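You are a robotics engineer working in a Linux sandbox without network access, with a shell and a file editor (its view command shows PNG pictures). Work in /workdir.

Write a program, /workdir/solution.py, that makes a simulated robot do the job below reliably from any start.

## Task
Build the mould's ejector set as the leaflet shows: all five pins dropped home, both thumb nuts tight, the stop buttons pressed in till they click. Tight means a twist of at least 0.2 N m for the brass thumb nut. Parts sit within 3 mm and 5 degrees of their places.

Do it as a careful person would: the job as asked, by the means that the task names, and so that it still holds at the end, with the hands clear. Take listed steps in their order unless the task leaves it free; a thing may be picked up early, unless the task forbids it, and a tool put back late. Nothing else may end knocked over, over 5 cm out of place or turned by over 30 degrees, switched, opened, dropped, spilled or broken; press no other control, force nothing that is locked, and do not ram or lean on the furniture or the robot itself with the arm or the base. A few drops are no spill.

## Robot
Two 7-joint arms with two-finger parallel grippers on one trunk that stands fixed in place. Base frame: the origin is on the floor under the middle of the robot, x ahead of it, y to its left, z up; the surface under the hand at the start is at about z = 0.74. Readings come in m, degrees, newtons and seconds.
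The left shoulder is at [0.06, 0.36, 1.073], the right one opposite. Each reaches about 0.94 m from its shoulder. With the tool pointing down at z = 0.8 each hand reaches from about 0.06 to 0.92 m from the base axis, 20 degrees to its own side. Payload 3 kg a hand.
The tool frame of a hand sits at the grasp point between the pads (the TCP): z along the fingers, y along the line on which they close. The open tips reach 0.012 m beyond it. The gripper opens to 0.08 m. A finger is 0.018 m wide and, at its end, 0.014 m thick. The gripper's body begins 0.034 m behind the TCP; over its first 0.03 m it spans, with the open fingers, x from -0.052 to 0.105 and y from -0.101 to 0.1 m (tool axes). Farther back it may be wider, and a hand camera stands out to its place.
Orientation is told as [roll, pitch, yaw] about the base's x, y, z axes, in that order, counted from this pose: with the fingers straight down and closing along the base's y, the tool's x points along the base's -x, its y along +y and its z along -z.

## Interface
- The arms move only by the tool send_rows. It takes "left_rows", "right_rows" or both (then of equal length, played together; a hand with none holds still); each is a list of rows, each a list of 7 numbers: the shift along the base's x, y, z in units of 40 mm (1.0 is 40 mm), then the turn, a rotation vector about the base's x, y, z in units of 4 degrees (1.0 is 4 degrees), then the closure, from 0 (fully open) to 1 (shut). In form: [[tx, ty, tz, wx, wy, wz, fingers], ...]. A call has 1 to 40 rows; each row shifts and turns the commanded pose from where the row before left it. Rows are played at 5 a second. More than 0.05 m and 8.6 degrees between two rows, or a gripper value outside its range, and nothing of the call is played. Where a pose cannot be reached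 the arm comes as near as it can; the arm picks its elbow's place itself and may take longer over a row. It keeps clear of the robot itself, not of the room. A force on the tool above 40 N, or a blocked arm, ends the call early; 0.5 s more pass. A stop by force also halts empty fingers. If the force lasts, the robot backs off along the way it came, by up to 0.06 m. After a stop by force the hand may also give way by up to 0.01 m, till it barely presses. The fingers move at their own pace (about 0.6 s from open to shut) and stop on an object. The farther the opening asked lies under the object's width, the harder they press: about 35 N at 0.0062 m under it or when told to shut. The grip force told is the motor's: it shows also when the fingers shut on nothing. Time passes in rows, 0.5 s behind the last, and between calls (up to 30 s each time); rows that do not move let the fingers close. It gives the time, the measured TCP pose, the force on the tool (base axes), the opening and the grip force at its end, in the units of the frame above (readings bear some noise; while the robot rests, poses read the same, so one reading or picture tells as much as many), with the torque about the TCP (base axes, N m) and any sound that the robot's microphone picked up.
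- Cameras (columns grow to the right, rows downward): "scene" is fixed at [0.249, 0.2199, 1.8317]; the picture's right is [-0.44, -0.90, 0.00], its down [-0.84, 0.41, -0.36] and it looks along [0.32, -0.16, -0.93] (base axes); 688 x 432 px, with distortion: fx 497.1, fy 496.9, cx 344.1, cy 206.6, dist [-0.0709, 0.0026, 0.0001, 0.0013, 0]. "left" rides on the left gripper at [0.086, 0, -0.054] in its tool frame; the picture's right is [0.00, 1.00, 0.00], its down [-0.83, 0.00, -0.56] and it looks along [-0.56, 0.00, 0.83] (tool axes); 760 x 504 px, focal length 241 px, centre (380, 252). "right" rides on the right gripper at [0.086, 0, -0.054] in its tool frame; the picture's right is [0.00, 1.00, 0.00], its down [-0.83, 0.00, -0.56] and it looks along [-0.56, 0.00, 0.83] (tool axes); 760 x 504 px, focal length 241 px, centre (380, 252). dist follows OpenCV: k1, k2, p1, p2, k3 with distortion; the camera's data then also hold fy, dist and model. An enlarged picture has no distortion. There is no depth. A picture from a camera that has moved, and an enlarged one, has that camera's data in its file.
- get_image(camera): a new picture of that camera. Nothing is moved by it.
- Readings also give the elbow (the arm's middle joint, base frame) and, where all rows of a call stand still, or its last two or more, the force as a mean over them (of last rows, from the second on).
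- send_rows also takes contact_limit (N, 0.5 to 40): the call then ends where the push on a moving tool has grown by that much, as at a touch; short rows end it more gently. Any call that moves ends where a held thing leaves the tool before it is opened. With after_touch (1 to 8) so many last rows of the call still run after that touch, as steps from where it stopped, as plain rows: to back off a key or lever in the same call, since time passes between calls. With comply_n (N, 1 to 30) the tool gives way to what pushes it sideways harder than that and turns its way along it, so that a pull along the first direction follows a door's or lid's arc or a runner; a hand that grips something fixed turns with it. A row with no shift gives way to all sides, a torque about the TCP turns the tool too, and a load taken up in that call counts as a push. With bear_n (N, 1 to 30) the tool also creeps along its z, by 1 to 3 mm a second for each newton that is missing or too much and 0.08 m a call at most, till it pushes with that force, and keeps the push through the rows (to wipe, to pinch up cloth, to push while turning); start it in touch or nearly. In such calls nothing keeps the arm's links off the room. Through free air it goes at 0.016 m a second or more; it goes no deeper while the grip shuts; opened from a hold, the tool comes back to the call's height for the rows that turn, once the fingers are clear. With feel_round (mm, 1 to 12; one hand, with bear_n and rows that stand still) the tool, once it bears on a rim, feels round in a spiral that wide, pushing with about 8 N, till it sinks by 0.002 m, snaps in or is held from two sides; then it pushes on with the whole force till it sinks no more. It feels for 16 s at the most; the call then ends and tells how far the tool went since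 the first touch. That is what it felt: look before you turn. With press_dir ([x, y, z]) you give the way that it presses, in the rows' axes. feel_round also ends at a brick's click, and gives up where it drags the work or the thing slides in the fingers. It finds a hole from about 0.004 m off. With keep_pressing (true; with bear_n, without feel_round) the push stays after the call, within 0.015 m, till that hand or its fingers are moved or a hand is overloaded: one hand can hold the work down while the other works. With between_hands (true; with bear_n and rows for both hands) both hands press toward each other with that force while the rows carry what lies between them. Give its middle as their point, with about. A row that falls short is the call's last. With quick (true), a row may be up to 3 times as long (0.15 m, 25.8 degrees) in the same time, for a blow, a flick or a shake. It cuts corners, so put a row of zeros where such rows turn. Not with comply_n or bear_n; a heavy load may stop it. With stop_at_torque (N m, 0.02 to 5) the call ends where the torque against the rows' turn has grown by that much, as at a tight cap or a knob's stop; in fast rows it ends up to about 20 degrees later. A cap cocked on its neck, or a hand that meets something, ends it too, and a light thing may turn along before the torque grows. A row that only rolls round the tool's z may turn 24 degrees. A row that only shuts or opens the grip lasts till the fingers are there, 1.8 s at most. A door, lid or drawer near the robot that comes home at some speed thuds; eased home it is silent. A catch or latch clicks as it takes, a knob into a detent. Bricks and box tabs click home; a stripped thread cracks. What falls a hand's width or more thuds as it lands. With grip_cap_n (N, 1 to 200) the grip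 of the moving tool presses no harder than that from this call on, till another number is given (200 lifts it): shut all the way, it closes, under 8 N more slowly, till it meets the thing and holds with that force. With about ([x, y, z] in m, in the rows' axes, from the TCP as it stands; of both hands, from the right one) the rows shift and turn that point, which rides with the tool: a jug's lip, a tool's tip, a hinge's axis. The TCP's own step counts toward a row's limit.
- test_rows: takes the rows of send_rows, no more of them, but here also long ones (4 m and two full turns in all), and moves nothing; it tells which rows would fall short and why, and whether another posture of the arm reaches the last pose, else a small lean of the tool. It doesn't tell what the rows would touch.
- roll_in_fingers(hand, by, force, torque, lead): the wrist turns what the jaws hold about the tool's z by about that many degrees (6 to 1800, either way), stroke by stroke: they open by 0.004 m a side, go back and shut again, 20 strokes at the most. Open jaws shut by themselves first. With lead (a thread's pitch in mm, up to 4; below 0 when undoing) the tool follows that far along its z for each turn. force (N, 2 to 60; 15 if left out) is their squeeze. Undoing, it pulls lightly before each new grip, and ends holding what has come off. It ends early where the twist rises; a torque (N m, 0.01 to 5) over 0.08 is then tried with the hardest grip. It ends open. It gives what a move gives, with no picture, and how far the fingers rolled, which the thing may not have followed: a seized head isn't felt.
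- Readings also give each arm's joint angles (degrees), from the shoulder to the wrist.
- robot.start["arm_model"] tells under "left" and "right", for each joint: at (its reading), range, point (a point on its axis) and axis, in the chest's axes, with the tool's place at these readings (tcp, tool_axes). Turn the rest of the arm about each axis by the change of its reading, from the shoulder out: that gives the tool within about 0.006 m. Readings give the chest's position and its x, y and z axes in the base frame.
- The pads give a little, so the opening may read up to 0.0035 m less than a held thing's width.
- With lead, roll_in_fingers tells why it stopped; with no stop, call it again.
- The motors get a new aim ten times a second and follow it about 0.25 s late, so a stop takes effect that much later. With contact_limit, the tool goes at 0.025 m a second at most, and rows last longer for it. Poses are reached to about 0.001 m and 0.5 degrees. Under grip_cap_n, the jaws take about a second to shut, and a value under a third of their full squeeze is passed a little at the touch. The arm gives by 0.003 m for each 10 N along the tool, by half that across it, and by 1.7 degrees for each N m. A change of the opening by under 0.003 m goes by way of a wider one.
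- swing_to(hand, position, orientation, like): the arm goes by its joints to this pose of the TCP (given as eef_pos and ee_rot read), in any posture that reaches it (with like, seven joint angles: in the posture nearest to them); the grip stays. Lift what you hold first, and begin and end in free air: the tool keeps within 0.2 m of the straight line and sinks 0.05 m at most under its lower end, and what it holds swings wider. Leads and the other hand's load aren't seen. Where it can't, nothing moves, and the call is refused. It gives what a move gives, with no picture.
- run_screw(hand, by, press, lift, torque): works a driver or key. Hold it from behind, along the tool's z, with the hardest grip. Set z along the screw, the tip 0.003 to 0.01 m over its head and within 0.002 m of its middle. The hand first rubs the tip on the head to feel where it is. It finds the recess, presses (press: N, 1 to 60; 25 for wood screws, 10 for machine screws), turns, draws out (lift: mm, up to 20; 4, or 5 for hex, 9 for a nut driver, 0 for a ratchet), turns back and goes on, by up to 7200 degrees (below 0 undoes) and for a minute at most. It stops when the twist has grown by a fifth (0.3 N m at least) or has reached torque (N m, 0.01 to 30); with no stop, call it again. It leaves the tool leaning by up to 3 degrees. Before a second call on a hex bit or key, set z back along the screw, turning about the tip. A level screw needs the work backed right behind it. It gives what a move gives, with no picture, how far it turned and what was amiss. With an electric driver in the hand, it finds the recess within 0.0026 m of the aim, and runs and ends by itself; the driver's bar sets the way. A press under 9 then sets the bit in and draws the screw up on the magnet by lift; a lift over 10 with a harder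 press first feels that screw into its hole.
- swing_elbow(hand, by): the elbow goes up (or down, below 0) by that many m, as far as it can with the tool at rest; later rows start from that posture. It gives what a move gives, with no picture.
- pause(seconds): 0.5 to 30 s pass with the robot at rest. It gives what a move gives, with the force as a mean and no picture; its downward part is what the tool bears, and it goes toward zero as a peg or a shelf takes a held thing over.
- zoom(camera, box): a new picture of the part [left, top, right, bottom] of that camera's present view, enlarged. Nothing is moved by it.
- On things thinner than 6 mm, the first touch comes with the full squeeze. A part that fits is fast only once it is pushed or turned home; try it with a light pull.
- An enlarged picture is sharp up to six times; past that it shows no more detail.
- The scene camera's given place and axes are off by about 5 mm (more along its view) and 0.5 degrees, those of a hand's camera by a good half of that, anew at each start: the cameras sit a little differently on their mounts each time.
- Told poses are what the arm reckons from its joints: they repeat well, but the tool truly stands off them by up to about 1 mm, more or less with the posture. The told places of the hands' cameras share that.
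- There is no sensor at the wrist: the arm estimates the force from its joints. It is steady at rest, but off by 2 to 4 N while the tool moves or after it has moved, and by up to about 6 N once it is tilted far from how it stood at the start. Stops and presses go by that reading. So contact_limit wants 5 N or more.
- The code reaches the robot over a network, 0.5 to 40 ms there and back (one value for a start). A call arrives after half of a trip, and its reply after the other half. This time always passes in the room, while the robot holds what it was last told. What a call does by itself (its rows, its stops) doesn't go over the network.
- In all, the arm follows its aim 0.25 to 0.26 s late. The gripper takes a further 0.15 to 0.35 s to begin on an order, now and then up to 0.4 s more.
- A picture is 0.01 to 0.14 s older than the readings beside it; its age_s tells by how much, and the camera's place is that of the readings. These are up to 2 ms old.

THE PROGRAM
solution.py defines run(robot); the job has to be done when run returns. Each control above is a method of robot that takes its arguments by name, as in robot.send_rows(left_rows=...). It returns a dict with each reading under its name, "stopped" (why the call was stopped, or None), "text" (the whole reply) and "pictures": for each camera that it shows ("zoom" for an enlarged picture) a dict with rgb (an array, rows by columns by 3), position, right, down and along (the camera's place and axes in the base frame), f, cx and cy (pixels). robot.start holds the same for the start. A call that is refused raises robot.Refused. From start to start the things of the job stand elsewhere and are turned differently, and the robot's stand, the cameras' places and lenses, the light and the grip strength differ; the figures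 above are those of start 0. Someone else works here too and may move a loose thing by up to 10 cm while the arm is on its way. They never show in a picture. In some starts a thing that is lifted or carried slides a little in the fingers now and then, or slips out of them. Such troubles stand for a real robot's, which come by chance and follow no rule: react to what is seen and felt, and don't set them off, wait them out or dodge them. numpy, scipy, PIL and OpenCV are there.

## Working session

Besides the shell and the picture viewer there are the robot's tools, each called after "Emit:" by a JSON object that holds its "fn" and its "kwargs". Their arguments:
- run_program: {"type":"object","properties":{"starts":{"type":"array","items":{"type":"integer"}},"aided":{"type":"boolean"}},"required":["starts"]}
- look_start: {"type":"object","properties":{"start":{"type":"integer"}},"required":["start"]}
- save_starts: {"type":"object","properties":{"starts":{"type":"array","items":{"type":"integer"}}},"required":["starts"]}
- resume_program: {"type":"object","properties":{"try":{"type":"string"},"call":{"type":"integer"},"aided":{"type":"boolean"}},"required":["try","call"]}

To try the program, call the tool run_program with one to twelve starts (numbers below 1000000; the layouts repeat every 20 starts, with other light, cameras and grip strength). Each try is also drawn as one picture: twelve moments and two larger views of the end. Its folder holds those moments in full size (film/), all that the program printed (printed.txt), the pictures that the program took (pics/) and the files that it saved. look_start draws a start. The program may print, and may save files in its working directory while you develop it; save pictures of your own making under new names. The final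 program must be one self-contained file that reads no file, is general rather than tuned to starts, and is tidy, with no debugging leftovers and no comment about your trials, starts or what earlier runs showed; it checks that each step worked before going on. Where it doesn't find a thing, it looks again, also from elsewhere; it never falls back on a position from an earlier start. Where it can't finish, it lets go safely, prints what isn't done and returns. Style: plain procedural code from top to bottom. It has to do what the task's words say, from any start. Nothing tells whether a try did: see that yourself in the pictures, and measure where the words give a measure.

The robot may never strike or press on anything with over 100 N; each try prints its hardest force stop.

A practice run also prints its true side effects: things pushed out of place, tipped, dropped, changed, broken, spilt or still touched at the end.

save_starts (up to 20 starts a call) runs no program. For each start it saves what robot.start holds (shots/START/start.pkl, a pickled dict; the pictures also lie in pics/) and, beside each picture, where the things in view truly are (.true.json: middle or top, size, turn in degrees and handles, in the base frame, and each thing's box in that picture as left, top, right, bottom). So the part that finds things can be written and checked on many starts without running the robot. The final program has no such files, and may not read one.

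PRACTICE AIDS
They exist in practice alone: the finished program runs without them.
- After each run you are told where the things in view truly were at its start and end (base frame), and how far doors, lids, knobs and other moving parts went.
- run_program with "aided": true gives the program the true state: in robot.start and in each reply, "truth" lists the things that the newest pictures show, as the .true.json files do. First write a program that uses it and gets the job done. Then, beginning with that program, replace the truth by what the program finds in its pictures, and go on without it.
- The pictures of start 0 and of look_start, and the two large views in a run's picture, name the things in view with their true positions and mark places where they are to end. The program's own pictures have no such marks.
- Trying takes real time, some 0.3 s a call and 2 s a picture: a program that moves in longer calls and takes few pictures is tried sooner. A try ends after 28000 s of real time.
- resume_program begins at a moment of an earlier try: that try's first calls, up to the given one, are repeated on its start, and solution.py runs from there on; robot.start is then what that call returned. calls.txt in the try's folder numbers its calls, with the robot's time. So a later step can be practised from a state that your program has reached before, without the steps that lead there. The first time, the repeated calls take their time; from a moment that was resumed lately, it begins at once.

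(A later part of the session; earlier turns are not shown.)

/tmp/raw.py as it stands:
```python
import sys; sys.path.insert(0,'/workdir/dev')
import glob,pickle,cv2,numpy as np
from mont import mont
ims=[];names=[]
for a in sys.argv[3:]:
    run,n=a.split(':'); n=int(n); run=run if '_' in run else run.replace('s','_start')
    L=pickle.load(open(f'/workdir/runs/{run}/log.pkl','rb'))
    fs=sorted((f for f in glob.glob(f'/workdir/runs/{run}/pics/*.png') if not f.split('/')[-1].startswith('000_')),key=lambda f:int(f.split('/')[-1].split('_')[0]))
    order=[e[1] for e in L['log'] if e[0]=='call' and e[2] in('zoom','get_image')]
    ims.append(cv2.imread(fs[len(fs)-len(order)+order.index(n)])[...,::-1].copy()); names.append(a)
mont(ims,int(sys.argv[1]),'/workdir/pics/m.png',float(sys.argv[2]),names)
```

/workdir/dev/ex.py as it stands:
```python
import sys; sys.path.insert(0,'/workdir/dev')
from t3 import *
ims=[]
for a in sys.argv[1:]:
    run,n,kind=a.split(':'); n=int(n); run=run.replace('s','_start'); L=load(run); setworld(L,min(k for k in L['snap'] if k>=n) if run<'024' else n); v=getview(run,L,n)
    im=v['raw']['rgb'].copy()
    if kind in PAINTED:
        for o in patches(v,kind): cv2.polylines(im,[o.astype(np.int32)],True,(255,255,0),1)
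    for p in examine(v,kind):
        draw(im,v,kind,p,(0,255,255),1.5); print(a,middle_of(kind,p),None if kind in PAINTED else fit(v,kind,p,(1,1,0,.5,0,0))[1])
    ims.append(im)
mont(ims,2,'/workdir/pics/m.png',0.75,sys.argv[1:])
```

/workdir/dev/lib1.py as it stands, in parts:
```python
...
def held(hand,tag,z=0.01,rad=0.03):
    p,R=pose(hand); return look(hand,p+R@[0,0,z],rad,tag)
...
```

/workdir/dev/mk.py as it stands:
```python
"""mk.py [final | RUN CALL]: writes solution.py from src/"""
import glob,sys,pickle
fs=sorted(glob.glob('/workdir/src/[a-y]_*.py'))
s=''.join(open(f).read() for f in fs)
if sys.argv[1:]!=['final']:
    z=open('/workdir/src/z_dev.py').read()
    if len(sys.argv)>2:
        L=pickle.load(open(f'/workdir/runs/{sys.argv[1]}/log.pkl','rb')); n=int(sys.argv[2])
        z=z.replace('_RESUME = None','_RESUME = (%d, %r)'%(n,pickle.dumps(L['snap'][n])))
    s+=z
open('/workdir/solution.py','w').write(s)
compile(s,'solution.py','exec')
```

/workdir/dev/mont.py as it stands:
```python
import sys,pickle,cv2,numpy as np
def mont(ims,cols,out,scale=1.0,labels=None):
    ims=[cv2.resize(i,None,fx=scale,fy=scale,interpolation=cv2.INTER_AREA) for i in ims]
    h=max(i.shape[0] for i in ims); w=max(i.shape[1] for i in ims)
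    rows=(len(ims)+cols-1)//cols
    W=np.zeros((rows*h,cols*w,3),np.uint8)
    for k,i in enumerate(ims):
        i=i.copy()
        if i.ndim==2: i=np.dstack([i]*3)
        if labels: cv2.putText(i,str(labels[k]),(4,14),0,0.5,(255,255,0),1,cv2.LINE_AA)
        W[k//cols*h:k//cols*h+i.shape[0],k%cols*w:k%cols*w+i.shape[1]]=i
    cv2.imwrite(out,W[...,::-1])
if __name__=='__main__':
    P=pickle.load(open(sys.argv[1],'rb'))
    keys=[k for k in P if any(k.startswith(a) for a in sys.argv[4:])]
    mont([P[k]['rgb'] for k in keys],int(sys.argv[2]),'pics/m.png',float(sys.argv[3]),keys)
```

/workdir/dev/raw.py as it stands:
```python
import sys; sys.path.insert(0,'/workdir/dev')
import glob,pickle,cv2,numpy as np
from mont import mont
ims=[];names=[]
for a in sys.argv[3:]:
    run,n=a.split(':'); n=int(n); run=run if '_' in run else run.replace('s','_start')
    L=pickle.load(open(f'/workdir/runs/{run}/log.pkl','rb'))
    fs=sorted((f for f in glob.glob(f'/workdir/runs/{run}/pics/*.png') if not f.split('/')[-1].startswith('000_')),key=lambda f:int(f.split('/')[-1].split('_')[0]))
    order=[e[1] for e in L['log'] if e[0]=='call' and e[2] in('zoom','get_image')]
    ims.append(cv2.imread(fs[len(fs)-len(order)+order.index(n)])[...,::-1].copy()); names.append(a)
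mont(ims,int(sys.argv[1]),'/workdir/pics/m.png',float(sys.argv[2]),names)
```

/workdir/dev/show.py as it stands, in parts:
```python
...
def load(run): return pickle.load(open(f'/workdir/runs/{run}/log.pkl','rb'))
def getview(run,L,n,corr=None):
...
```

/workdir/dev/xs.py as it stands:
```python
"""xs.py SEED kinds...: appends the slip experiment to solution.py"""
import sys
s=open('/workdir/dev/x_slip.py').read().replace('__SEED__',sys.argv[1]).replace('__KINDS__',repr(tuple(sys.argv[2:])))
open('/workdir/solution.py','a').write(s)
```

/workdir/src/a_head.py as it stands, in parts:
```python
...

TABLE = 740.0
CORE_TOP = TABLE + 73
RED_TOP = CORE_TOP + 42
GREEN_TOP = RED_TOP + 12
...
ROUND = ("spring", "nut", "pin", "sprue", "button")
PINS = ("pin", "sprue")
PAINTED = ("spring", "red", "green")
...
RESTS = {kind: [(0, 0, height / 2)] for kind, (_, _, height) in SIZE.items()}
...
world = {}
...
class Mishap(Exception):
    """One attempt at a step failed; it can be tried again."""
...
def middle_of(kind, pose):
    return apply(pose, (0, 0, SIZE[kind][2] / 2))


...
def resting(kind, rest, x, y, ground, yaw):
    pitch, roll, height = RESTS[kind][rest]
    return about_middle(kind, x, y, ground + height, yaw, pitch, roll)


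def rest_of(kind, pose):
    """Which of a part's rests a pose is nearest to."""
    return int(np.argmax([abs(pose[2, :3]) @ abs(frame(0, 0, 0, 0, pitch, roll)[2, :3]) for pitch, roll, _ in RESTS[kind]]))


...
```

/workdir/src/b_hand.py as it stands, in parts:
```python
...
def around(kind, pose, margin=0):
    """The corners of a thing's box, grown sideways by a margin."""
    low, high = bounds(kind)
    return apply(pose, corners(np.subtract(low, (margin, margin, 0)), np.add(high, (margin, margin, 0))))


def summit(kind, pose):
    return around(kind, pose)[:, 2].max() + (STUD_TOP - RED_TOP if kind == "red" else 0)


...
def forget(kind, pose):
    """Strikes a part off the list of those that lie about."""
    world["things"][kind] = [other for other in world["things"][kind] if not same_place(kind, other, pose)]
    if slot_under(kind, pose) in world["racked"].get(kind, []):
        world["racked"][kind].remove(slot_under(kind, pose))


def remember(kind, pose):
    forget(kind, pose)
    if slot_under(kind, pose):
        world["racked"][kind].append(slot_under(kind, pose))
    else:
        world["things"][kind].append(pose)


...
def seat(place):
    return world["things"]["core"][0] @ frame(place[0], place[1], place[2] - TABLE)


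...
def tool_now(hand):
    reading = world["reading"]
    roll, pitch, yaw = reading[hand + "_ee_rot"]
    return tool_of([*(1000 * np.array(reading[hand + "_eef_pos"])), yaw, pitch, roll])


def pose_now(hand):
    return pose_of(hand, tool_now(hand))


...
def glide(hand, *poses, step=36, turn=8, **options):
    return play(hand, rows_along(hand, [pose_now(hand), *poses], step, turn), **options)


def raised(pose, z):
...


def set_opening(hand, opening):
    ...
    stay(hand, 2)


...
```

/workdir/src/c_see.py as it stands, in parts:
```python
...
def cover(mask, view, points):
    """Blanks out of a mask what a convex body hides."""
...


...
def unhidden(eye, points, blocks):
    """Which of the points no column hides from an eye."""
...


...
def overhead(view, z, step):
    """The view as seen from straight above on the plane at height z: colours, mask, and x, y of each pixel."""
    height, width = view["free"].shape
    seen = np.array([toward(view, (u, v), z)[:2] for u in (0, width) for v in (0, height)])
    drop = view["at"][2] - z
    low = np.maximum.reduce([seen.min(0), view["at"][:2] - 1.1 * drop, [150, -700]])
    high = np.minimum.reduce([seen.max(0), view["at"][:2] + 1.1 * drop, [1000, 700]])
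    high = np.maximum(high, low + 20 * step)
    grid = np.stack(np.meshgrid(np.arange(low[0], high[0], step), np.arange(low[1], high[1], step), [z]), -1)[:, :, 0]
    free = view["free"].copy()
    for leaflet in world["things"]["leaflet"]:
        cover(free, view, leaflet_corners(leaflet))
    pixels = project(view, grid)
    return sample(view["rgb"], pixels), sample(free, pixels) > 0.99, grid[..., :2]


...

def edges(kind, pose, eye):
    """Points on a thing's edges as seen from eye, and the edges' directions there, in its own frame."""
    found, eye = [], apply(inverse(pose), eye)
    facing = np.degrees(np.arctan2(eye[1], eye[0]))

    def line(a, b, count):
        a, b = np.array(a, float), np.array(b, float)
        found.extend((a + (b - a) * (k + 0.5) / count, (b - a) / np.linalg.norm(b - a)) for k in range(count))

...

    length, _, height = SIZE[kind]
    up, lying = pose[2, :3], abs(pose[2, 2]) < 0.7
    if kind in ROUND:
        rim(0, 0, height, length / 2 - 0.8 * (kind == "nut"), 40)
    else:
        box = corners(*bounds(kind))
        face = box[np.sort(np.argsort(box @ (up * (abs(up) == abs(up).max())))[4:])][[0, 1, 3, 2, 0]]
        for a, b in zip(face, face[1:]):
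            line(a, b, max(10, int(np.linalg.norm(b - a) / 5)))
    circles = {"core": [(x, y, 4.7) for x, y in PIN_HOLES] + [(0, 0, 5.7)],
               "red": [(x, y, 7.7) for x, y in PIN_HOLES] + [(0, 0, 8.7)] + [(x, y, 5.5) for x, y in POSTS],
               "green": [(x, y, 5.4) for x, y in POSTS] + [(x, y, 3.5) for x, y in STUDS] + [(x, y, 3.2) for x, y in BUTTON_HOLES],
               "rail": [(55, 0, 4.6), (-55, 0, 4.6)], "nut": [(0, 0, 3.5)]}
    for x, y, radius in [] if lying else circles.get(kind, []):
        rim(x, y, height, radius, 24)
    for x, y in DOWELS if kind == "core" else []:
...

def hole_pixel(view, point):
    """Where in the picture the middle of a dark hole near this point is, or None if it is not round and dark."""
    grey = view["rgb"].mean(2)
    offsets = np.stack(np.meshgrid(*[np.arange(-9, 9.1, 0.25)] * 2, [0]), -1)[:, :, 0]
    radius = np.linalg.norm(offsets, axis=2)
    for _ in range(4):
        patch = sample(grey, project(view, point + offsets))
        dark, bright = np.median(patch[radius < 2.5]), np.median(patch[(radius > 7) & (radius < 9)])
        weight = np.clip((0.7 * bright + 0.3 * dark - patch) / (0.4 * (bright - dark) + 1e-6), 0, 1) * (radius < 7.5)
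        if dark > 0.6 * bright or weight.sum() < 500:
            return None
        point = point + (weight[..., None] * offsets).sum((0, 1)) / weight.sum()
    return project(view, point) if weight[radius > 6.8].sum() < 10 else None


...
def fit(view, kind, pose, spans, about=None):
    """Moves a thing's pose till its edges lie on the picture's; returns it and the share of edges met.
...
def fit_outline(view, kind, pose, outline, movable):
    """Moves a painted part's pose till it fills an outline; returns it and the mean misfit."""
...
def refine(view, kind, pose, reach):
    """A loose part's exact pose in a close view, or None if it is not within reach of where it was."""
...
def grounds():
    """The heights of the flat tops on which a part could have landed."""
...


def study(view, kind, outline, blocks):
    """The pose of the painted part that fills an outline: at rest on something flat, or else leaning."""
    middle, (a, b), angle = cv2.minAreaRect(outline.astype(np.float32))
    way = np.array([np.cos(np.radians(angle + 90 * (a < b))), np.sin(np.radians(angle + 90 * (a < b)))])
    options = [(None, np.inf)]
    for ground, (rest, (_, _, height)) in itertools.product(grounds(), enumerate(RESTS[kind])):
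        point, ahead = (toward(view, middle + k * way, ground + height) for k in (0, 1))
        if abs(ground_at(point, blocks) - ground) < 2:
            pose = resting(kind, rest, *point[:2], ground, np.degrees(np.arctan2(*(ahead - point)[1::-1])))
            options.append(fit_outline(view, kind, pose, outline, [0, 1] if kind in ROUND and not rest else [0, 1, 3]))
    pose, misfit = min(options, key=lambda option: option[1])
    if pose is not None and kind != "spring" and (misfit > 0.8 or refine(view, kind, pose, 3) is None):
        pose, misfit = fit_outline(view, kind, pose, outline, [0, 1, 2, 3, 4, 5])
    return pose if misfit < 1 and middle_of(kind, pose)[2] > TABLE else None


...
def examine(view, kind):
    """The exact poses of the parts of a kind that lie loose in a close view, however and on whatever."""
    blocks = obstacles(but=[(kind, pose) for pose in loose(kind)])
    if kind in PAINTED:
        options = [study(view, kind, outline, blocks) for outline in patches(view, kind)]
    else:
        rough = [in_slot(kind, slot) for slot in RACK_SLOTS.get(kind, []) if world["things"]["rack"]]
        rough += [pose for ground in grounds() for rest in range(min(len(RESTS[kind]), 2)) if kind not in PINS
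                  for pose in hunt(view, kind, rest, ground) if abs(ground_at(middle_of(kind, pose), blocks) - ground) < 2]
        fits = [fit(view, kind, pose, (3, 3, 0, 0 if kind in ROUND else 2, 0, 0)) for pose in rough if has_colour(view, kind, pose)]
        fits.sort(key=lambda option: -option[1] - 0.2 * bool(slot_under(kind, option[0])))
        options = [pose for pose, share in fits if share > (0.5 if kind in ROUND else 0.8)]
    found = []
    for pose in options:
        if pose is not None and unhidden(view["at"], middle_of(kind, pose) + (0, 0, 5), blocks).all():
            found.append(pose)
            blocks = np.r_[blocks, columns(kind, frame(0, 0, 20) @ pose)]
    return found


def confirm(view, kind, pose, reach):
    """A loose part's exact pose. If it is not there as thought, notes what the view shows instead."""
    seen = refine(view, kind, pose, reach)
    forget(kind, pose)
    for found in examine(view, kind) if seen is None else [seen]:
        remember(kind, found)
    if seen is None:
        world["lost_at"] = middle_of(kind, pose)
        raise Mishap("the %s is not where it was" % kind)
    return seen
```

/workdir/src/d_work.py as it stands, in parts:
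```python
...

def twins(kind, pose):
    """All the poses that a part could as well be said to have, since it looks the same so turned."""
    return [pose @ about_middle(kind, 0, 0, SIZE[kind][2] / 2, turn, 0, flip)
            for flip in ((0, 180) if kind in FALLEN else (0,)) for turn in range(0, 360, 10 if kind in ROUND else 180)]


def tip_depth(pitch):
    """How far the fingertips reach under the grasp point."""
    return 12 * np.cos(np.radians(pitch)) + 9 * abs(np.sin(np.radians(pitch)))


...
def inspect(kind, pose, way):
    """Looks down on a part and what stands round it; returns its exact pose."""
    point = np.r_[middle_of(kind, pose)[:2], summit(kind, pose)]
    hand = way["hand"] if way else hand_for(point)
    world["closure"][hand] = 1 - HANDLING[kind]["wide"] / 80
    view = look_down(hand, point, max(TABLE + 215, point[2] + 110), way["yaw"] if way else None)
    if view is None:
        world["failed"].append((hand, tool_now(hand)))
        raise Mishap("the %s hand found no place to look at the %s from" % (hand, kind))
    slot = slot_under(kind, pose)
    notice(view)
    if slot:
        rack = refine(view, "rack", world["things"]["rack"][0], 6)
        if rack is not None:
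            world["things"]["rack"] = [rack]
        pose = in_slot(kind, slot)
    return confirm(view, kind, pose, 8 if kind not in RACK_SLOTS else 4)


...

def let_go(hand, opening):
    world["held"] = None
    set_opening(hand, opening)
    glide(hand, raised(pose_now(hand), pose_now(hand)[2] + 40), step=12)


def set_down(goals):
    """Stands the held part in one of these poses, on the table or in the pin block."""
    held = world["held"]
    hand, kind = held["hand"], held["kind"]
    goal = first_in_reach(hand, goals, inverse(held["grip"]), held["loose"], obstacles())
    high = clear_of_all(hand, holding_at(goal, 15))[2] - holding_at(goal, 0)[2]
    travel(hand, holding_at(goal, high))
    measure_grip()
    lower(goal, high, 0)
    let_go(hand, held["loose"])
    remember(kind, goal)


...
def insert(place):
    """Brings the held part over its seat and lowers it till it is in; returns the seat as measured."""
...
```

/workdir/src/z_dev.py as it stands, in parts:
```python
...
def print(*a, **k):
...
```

View /workdir/pics/m.png

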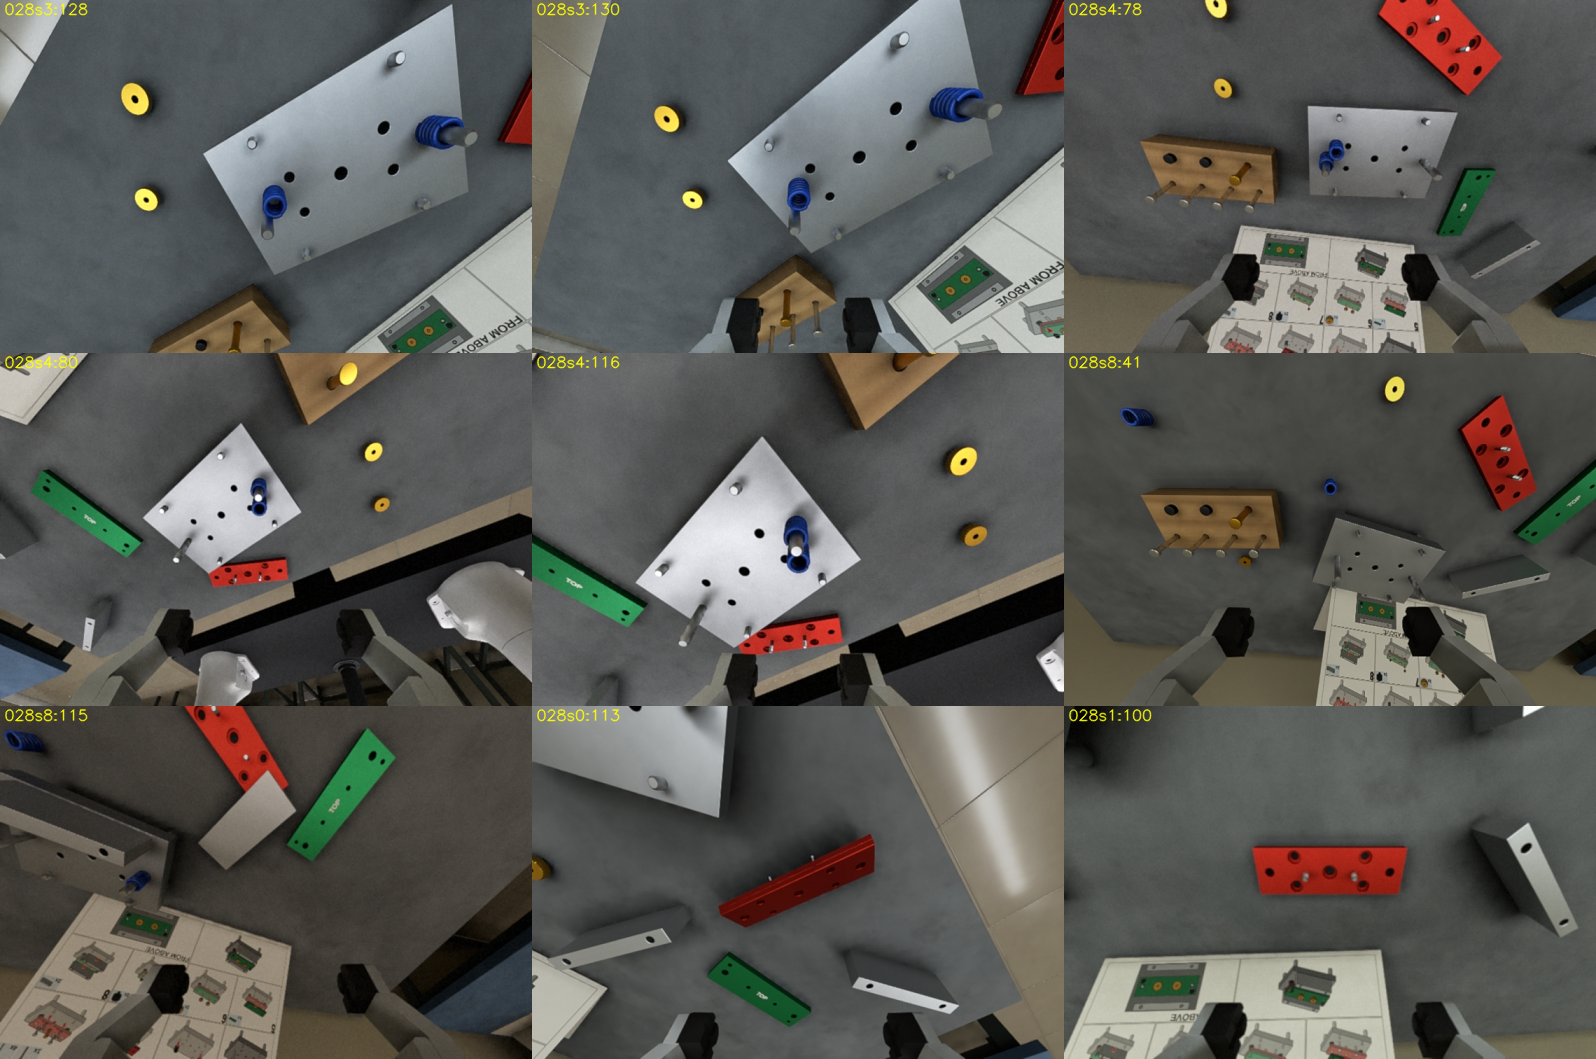

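```bash
cd /workdir && cat dev/slips.py; python3 dev/slips.py 2>&1 | tail -40 | cut -c1-220; python3 dev/raw.py 3 0.7 028s1:145 028s1:147 028s1:149 028s1:151 028s1:153 028s2:263
```

```text
import pickle,glob,numpy as np,re
np.set_printoptions(precision=0,suppress=True,linewidth=200)
for f in sorted(glob.glob('/workdir/runs/0[2-9]*/log.pkl')):
    run=f.split('/')[-2]; L=pickle.load(open(f,'rb')); calls=[e for e in L['log'] if e[0]=='call' and 'left_eef_pos' in e[4]]
    try: det=open(f.replace('log.pkl','detail.txt')).read()
    except: det=open(f.replace('log.pkl','printed.txt')).read()
    for i,e in enumerate(calls):
        t=e[4]['text']
        if 'left the tool' in t:
            r=e[4]; p=calls[i-1][4]
            h='left' if abs(r['left_width']-p['left_width'])>abs(r['right_width']-p['right_width']) else 'right'
            j=i-1
            while j>0 and abs(calls[j-1][4][h+'_width']-p[h+'_width'])<0.003: j-=1
            g=calls[j][4]
            kinds=[(int(m.group(2)),m.group(1)) for m in re.finditer(r'== (\w+) .*?#(\d+)',det) if int(m.group(2))<=e[1]]
            print(run,e[1],kinds[-1][1] if kinds else '',h,'w %.0f'%(1000*p[h+'_width']),'moved',1000*(np.array(r[h+'_eef_pos'])-g[h+'_eef_pos']),'calls',i-j,'dt %.1f'%(r['clock']-g['clock']),'thud' in t)
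021_start12 380 nut right w 24 moved [-0. -0. 62.] calls 3 dt 5.0 False
024_start26 75 red left w 60 moved [ -51. -191.  173.] calls 2 dt 4.5 True
024_start32 78 red left w 60 moved [  0.  -1. 173.] calls 2 dt 3.2 False
024_start36 37 spring right w 18 moved [-58. 200. 139.] calls 2 dt 4.5 False
025_start22 201 spring right w 18 moved [ 79. 233. 137.] calls 2 dt 4.7 True
025_start39 615 rail left w 18 moved [ -74. -384.   99.] calls 2 dt 5.1 True
026_start33 84 red left w 60 moved [ 20. -23. 136.] calls 2 dt 3.2 False
```

View /workdir/pics/m.png

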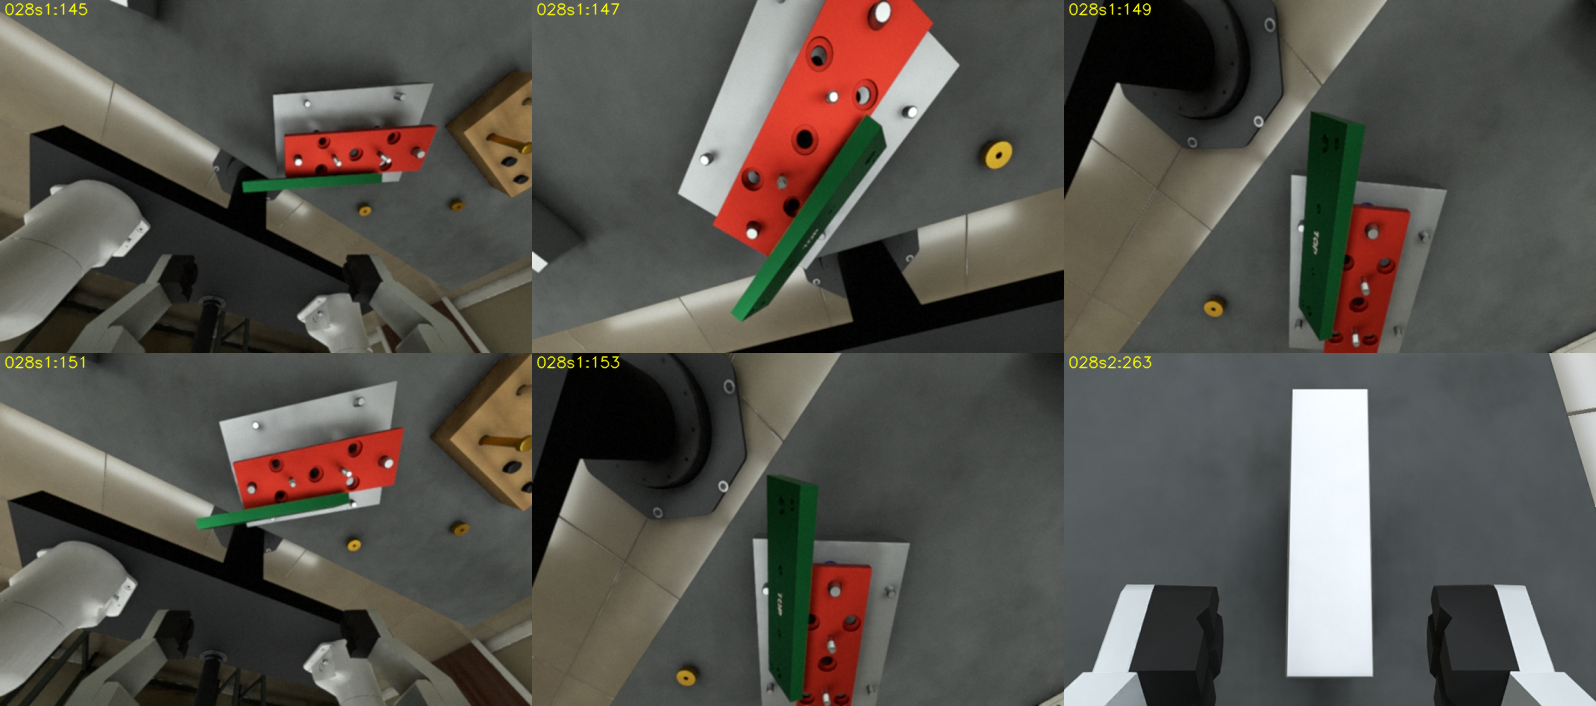

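```bash
cd /workdir && grep -v "^      #\|   short\|twist\|calibrate" runs/028_start2/detail.txt | grep -n "rail" | grep -v "share 0.[0-5]" | cut -c1-200 | head -60; cat dev/pts.py; python3 dev/pts.py 2 1.0 028s2:263
```

```text
2:survey #10 {'core': [(623, 26, 4)], 'rack': [(678, -262, -85)], 'red': [(560, 155, 178)], 'green': [(398, 210, 67)], 'rail': [(624, 263, -52), (605, 484, -138)], 'spring': [(514, -258, 0), (527, -46
82:== rail (0, 55, 813.0)  #152 t=314
83:    fit #155 rail [0.77 0.51 0.  ] [0.   0.   0.29] share 1.00 [608.1 484.9 740. ] 0.2s
84:   got plan #155 rail left rest 0 [608. 485. 771.] cost 1 
85:    fit #158 rail [-0.4  -0.28  0.  ] [ 0.    0.   -0.03] share 1.00 [607.7 484.7 740. ] 0.1s
87:DROP rail [608. 484. 826.] [634. 258. 912.]
89:   search #165 rail [621. 371. 869.]
90:    fit #167 rail [0.44 0.23 0.  ] [ 0.    0.   -0.18] share 1.00 [625.6 265.8 740. ] 0.1s
93:    fit #167 rail [-0.    0.18  0.  ] [0.   0.   1.18] share 1.00 [609.4 440.3 749. ] 0.1s
94:    fit #167 examine rail [(0, array([626., 266., 771.]), np.float64(1.0)), (1, array([612., 409., 749.]), np.float64(1.0))]
96:    fit #169 rail [0.47 0.21 0.  ] [ 0.    0.   -0.05] share 1.00 [626.1 266.  740. ] 0.2s
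97:   got plan #169 rail left rest 0 [626. 266. 771.] cost 1 
98:    fit #172 rail [-0.18  0.43  0.  ] [0.   0.   0.07] share 1.00 [625.9 266.5 740. ] 0.1s
101:    fit #183 rail held [-0.4   0.07  0.24] [ 0.07 -0.52 -0.02] share 0.94 [623.3  81.4 839.2] 0.2s
102:    fit #193 rail [ 0.48 -0.24  0.  ] [0.  0.  0.1] share 0.98 [622.6  80.9 813. ] 0.1s
103:== rail (0, -55, 813.0)  #193 t=368
104:    fit #195 rail [0.72 0.32 0.  ] [ 0.    0.   -0.02] share 1.00 [610.1 440.6 749. ] 0.2s
105:   got plan #195 rail left rest 1 [613. 410. 749.] cost 18 aside
106:    fit #198 rail [-0.01  0.33  0.  ] [ 0.    0.   -0.03] share 1.00 [610.1 441.  749. ] 0.1s
110:    fit #216 refine rail None
118:    fit #216 examine rail []
119:Trying again: the rail is not where it was
120:   search #216 rail [615. 435. 815.]
124:    fit #218 rail [-0.5  -0.44  0.  ] [0.   0.   0.36] share 1.00 [585.7 432.9 749. ] 0.1s
128:    fit #218 examine rail [(1, array([617., 432., 749.]), np.float64(1.0))]
130:    fit #220 rail [-0.36  0.35  0.  ] [0.   0.   0.04] share 1.00 [585.3 433.3 749. ] 0.2s
131:   got plan #220 rail left rest 1 [616. 432. 749.] cost 18 aside
132:    fit #223 rail [ 0.6  -0.14  0.  ] [0.   0.   0.14] share 0.87 [585.9 433.1 749. ] 0.1s
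136:    fit #237 refine rail None
147:    fit #237 examine rail []
148:Trying again: the rail is not where it was
149:   search #237 rail [585. 435. 815.]
151:    fit #239 rail [-0.22  0.34  0.  ] [0.   0.   0.32] share 0.99 [573.  407.7 749. ] 0.1s
154:    fit #239 examine rail [(1, array([581., 438., 749.]), np.float64(1.0))]
156:    fit #241 rail [ 0.47 -0.05  0.  ] [0.   0.   0.07] share 1.00 [573.5 407.6 749. ] 0.2s
157:   got plan #241 rail left rest 1 [582. 438. 749.] cost 18 aside
158:    fit #244 rail [0.17 0.42 0.  ] [0.   0.   0.08] share 1.00 [573.7 408.1 749. ] 0.1s
161:    fit #260 rail [-0.57  0.    0.  ] [0.   0.   0.31] share 0.93 [ 454.8 -299.5  815. ] 0.1s
162:   got plan #260 rail right rest 2 [ 450. -330.  815.] cost 18 aside
164:    fit #263 refine rail None
172:    fit #263 examine rail []
173:Trying again: the rail is not where it was
174:   search #263 rail [ 450. -330.  815.]
180:    fit #265 examine rail []
187:    fit #267 examine rail []
192:    fit #269 examine rail []
202:    fit #271 examine rail []
208:    fit #273 examine rail []
221:    fit #275 examine rail []
224:    fit #277 examine rail []
237:    fit #279 examine rail []
239:    fit #281 examine rail []
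249:    fit #283 examine rail []
250:    fit #285 rail [0.13 0.06 0.  ] [ 0.    0.   -0.25] share 0.99 [677.3 149.1 749. ] 0.1s
256:    fit #285 examine rail []
262:    fit #287 rail [ 0.3 -0.5  0. ] [0.   0.   1.99] share 0.62 [211.7 103.7 749. ] 0.1s
266:    fit #287 examine rail []
273:    fit #289 examine rail []
276:    fit #291 rail [ 0.1  -1.19  0.  ] [ 0.    0.   -0.34] share 1.00 [474.6  33.1 749. ] 0.1s
285:    fit #291 examine rail []
"""pts.py cols scale RUN:n ...: which edge points of the first fit were met (green), missed (red) or hidden (blue)"""
import sys; sys.path.insert(0,'/workdir/dev')
import show
from show import *
src=open('/workdir/src/c_see.py').read(); src=src[src.index('def fit(view'):src.index('def patches(')]
src=src.replace("    return about @ frame(*shift)","    DBG.update(close=close,visible=visible,met=met,pixels=pixels,targets=targets,peak=peak)\n    return about @ frame(*shift)")
show.DBG=DBG={}; exec(src,show.__dict__)
ims=[];names=[]
for a in sys.argv[3:]:
    run,n=a.split(':'); n=int(n); run=run.replace('s','_start'); L=load(run)
    world.update(L['snap'][max(k for k in L['snap'] if k<n)]); v=getview(run,L,n); im=v['raw']['rgb'].copy()
    e=[e for e in L['log'] if e[0]=='fit' and e[1]==n and e[2]!='rack'][0]
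    out,share=show.fit(v,e[2],e[3],e[4],e[5])
    for q,c,m,vis in zip(DBG['pixels'],DBG['close'],DBG['met'],DBG['visible']):
        cv2.circle(im,(int((q[0]-.5)*8),int((q[1]-.5)*8)),12,(0,255,0) if c else (255,255,0) if m else (255,0,255) if vis else (0,0,255),-1,cv2.LINE_AA,3)
    g=slopes(v['rgb'],0.9); noise=np.median(np.linalg.norm(g[0],axis=2)/g[2])
    print(a,e[2],'share %.2f'%share,'noise %.3f'%noise,'peaks close',np.percentile(DBG['peak'][DBG['close']],[10,50,90]),'f',v['f'])
    ims.append(im); names.append(a)
mont(ims,int(sys.argv[1]),'/workdir/pics/m.png',float(sys.argv[2]),names)
028s2:263 rail share 0.50 noise 0.010 peaks close [1.42 1.53 1.62] f 873.9
```

View /workdir/pics/m.png

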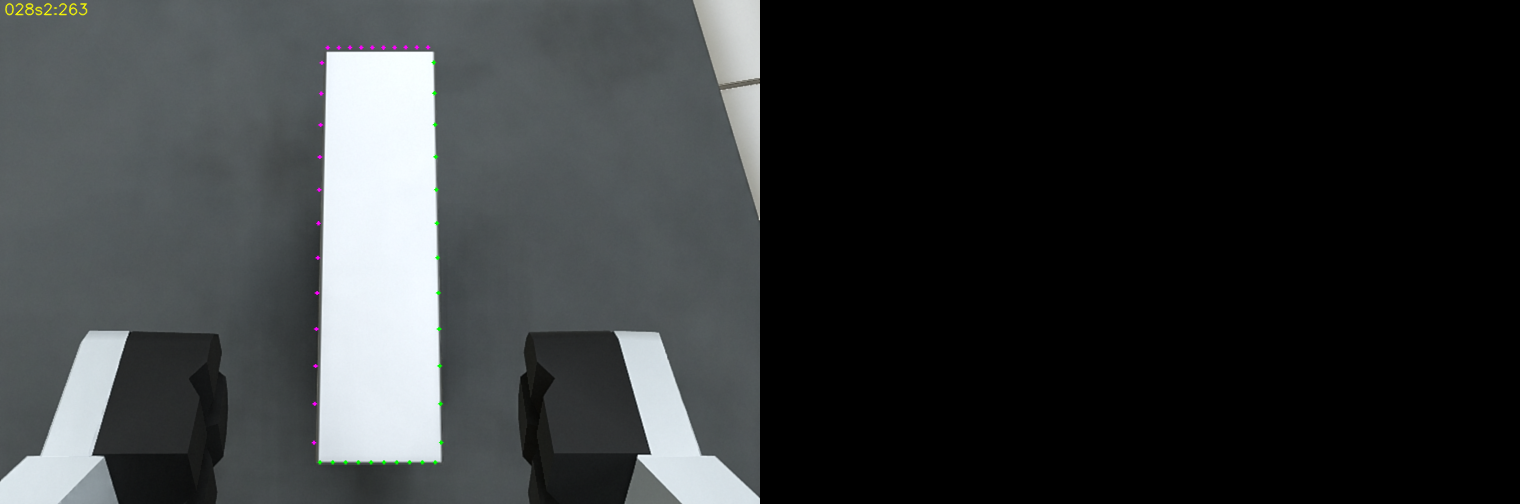

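```bash
cd /workdir && cp -r src src_v2 && cat > dev/t9.py <<'EOF'
"""share of rail / plate fits for several insets of the face"""
import sys; sys.path.insert(0,'/workdir/dev')
import show, copy
from show import *
src=open('/workdir/src/c_see.py').read(); src=src[src.index('def edges('):src.index('def hole_pixel(')]
src=src.replace("        for a, b in zip(face, face[1:]):","        face = face - INSET[0]*np.sign(face - face[:4].mean(0))\n        for a, b in zip(face, face[1:]):")
show.INSET=INSET=[0]; exec(src,show.__dict__)
import collections; R=collections.defaultdict(list)
for run in sorted(glob.glob('/workdir/runs/027_*'))[:8]+['/workdir/runs/028_start2']:
    run=run.split('/')[-1]; L=load(run)
    for e in L['log']:
        if e[0]=='fit' and e[2] in ('rail','red','green','core') and e[8]>0.45 and e[1]>min(L['snap']) and (run<'028' or e[1] in (260,263)):
            world.update(copy.deepcopy(L['snap'][max(k for k in L['snap'] if k<e[1])])); v=getview(run,L,e[1])
            if e[5] is not None: continue
            out=[]
            for i in (0,0.15,0.3,0.45):
                INSET[0]=i; out.append(show.fit(v,e[2],e[7],(1,1,0,0.3,0,0))[1])
            R[e[2]].append(out)
            if run>'028': print(run,e[1],np.array(out))
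for k,v in R.items(): v=np.array(v); print(k,len(v),'mean',v.mean(0),'p5',np.percentile(v,5,axis=0))
EOF
python3 dev/t9.py
```

```text
028_start2 260 [0.93 1.   1.   0.75]
028_start2 263 [0.5 1.  1.  1. ]
core 34 mean [0.8  0.78 0.74 0.66] p5 [0.66 0.65 0.61 0.56]
red 72 mean [0.84 0.84 0.82 0.78] p5 [0.51 0.51 0.5  0.46]
green 59 mean [0.86 0.84 0.8  0.71] p5 [0.68 0.6  0.55 0.51]
rail 68 mean [0.84 0.85 0.79 0.72] p5 [0.46 0.44 0.31 0.29]
```

```bash
cd /workdir && python3 - <<'EOF'
import re
def sub(f,a,b):
    s=open(f).read(); assert s.count(a)==1,(f,a,s.count(a)); open(f,'w').write(s.replace(a,b))
A,B,C,D=['src/%s.py'%n for n in ('a_head','b_hand','c_see','d_work')]
sub(A,'TABLE = 740.0\n','TABLE = 740.0\nTABLE_LOW, TABLE_HIGH = np.array([150, -700]), np.array([1000, 700])\n')
sub(C,"1.1 * drop, [150, -700]])","1.1 * drop, TABLE_LOW])")
sub(C,"1.1 * drop, [1000, 700]])","1.1 * drop, TABLE_HIGH])")
sub(C,"""        for a, b in zip(face, face[1:]):""","""        face -= 0.15 * (kind == "rail") * np.sign(face - face[:4].mean(0))
        for a, b in zip(face, face[1:]):""")
sub(C,"""            pose = resting(kind, rest, *point[:2], ground, np.degrees(np.arctan2(*(ahead - point)[1::-1])))
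            options.append(fit_outline(view, kind, pose, outline, [0, 1] if kind in ROUND and not rest else [0, 1, 3]))""",
"""            turns = kind not in ROUND or rest > 0
            pose = resting(kind, rest, *point[:2], ground, turns * np.degrees(np.arctan2(*(ahead - point)[1::-1])))
            options.append(fit_outline(view, kind, pose, outline, [0, 1, 3][:2 + turns]))""")
sub(C,"""    if kind in PAINTED:
        options = [study(""","""    if kind in PAINTED:
        view = dict(view, free=view["free"].copy())
        for name, place in world["built"]:
            if name == kind:
                cover(view["free"], view, around(kind, seat(place)))
        options = [study(""")
sub(C,"""for ground in grounds() for rest in range(min(len(RESTS[kind]), 2)) if kind not in PINS""",
"""for ground in grounds() for rest in range(len(RESTS[kind])) if kind not in PINS and (rest < 2 or ground == TABLE)""")
sub(C,"""    for pose in options:
        if pose is not None and unhidden(view["at"], middle_of(kind, pose) + (0, 0, 5), blocks).all():
""","""    for pose in options:
        if pose is None or (pose[:2, 3] < TABLE_LOW).any() or (pose[:2, 3] > TABLE_HIGH).any():
            continue
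        if unhidden(view["at"], middle_of(kind, pose) + (0, 0, 5), blocks).all():
""")
sub(C,"""    seen = refine(view, kind, pose, reach)
    forget(kind, pose)
    for found in examine(view, kind) if seen is None else [seen]:
        remember(kind, found)
    if seen is None:
        world["lost_at"] = middle_of(kind, pose)
        raise Mishap("the %s is not where it was" % kind)
    return seen""","""    seen = refine(view, kind, pose, reach)
    forget(kind, pose)
    for found in examine(view, kind) if seen is None else [seen]:
        remember(kind, found)
        twin = min(twins(kind, found), key=lambda twin: abs(twin - pose)[:3, :3].sum())
        if seen is None and abs(around(kind, twin) - around(kind, pose)).max() < 2 * reach:
            seen = twin
    if seen is None:
        world["lost_at"] = middle_of(kind, pose)
        raise Mishap("the %s is not where it was" % kind)
    return seen""")
# twins moves to the frames section
s=open(D).read(); i=s.index('def twins('); j=s.index('def tip_depth(')
tw=s[i:j]; open(D,'w').write(s[:i]+s[j:])
sub(A,"def rest_of(",tw+"def rest_of(")
sub(D,"""        world["failed"].append((hand, tool_now(hand)))
        raise Mishap("the %s hand found""","""        world["failed"].append((hand, tool_now(hand)))
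        forget(kind, pose)
        world["lost_at"] = point
        raise Mishap("the %s hand found""")
sub(D,"""def let_go(hand, opening):
    world["held"] = None
    set_opening(hand, opening)
    glide(hand, raised(pose_now(hand), pose_now(hand)[2] + 40), step=12)""","""def let_go(hand, opening, top=TABLE):
    \"\"\"Opens the fingers and raises them clear of what they held.\"\"\"
    world["held"] = None
    set_opening(hand, opening)
    glide(hand, raised(pose_now(hand), max(pose_now(hand)[2] + 40, top + 25)), step=12)""")
sub(D,"""    let_go(hand, held["loose"])
    remember(kind, goal)""","""    let_go(hand, held["loose"], summit(kind, goal))
    remember(kind, goal)""")
EOF
python3 dev/mk.py && python3 dev/ex.py 028s3:130:spring 028s4:78:spring 028s4:80:spring 028s4:116:spring 028s8:41:spring 028s2:263:rail 028s2:265:rail 028s4:82:spring
```

```text
028s3:130:spring [ 588.15 -130.97  828.  ] None
028s4:78:spring [499.19 -45.64 828.  ] None
028s4:80:spring [499.19 -44.86 828.  ] None
028s4:116:spring [498.81 -44.99 828.  ] None
028s8:41:spring [520.46 -57.68 755.  ] None
028s8:41:spring [ 465.12 -330.3   755.  ] None
028s2:263:rail [ 449.28 -330.54  815.  ] 1.0
028s2:265:rail [ 449.14 -330.38  815.  ] 1.0
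028s4:82:spring [498.59 -45.32 828.  ] None
```

View /workdir/pics/m.png

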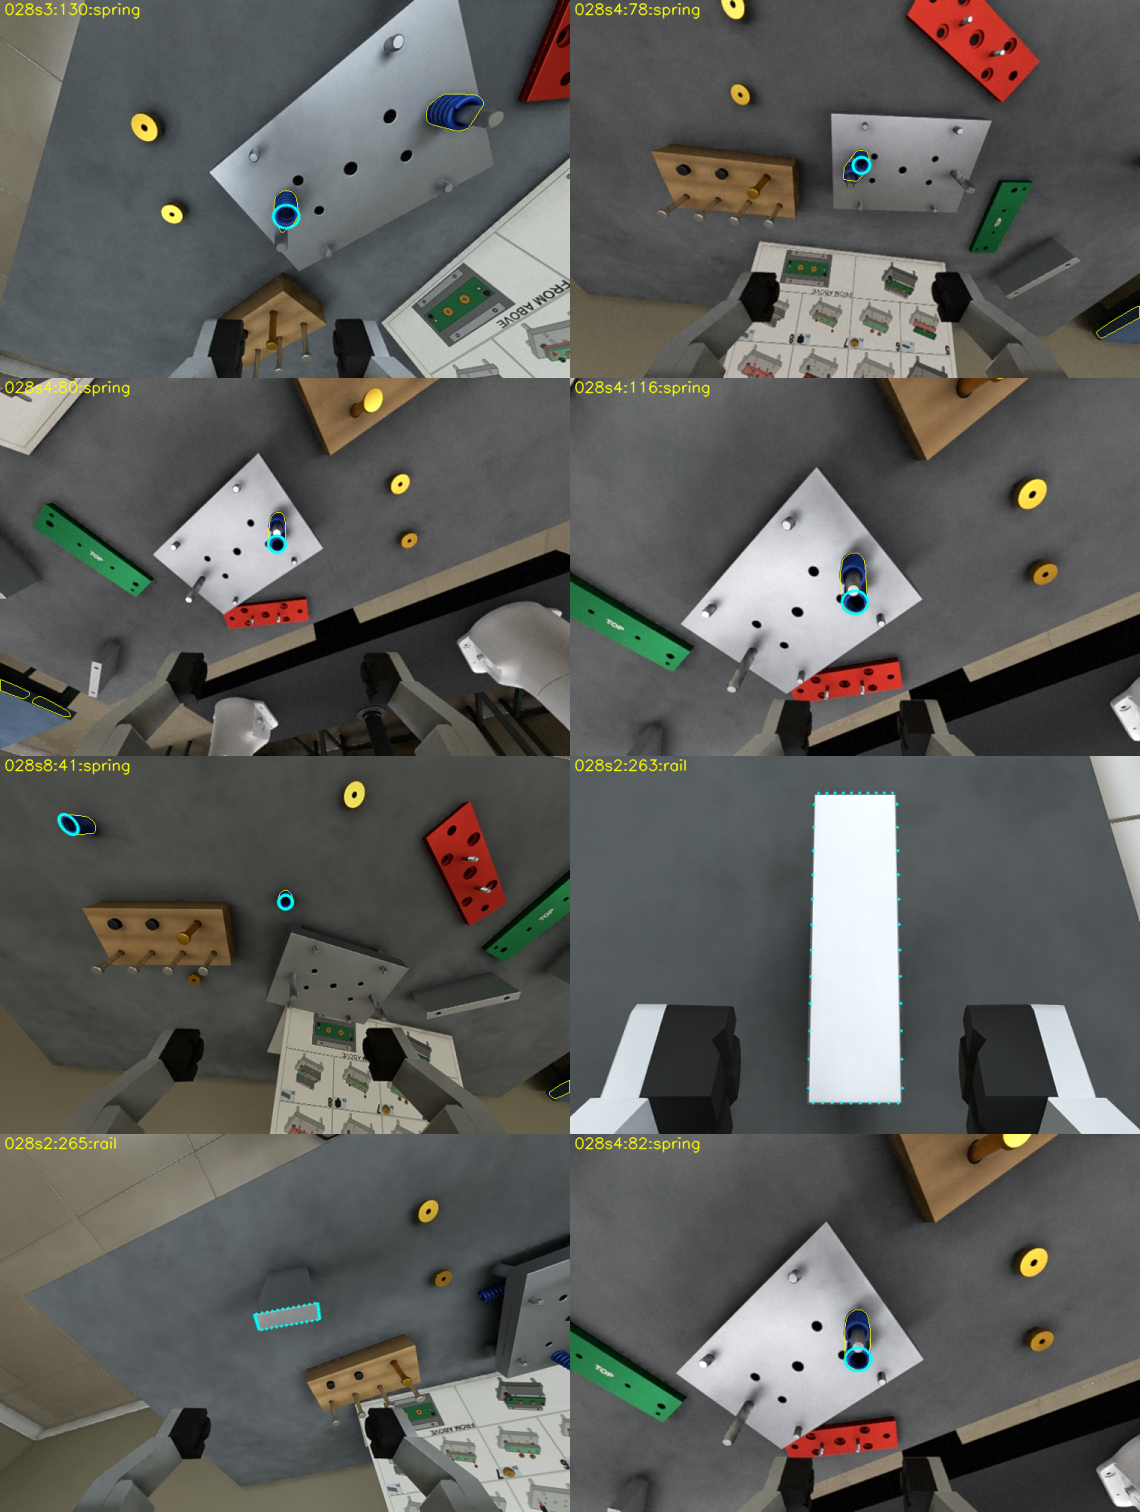

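```bash
cd /workdir && python3 dev/mk.py && python3 dev/xs.py 1 spring rail
```

```text
(no output)
```

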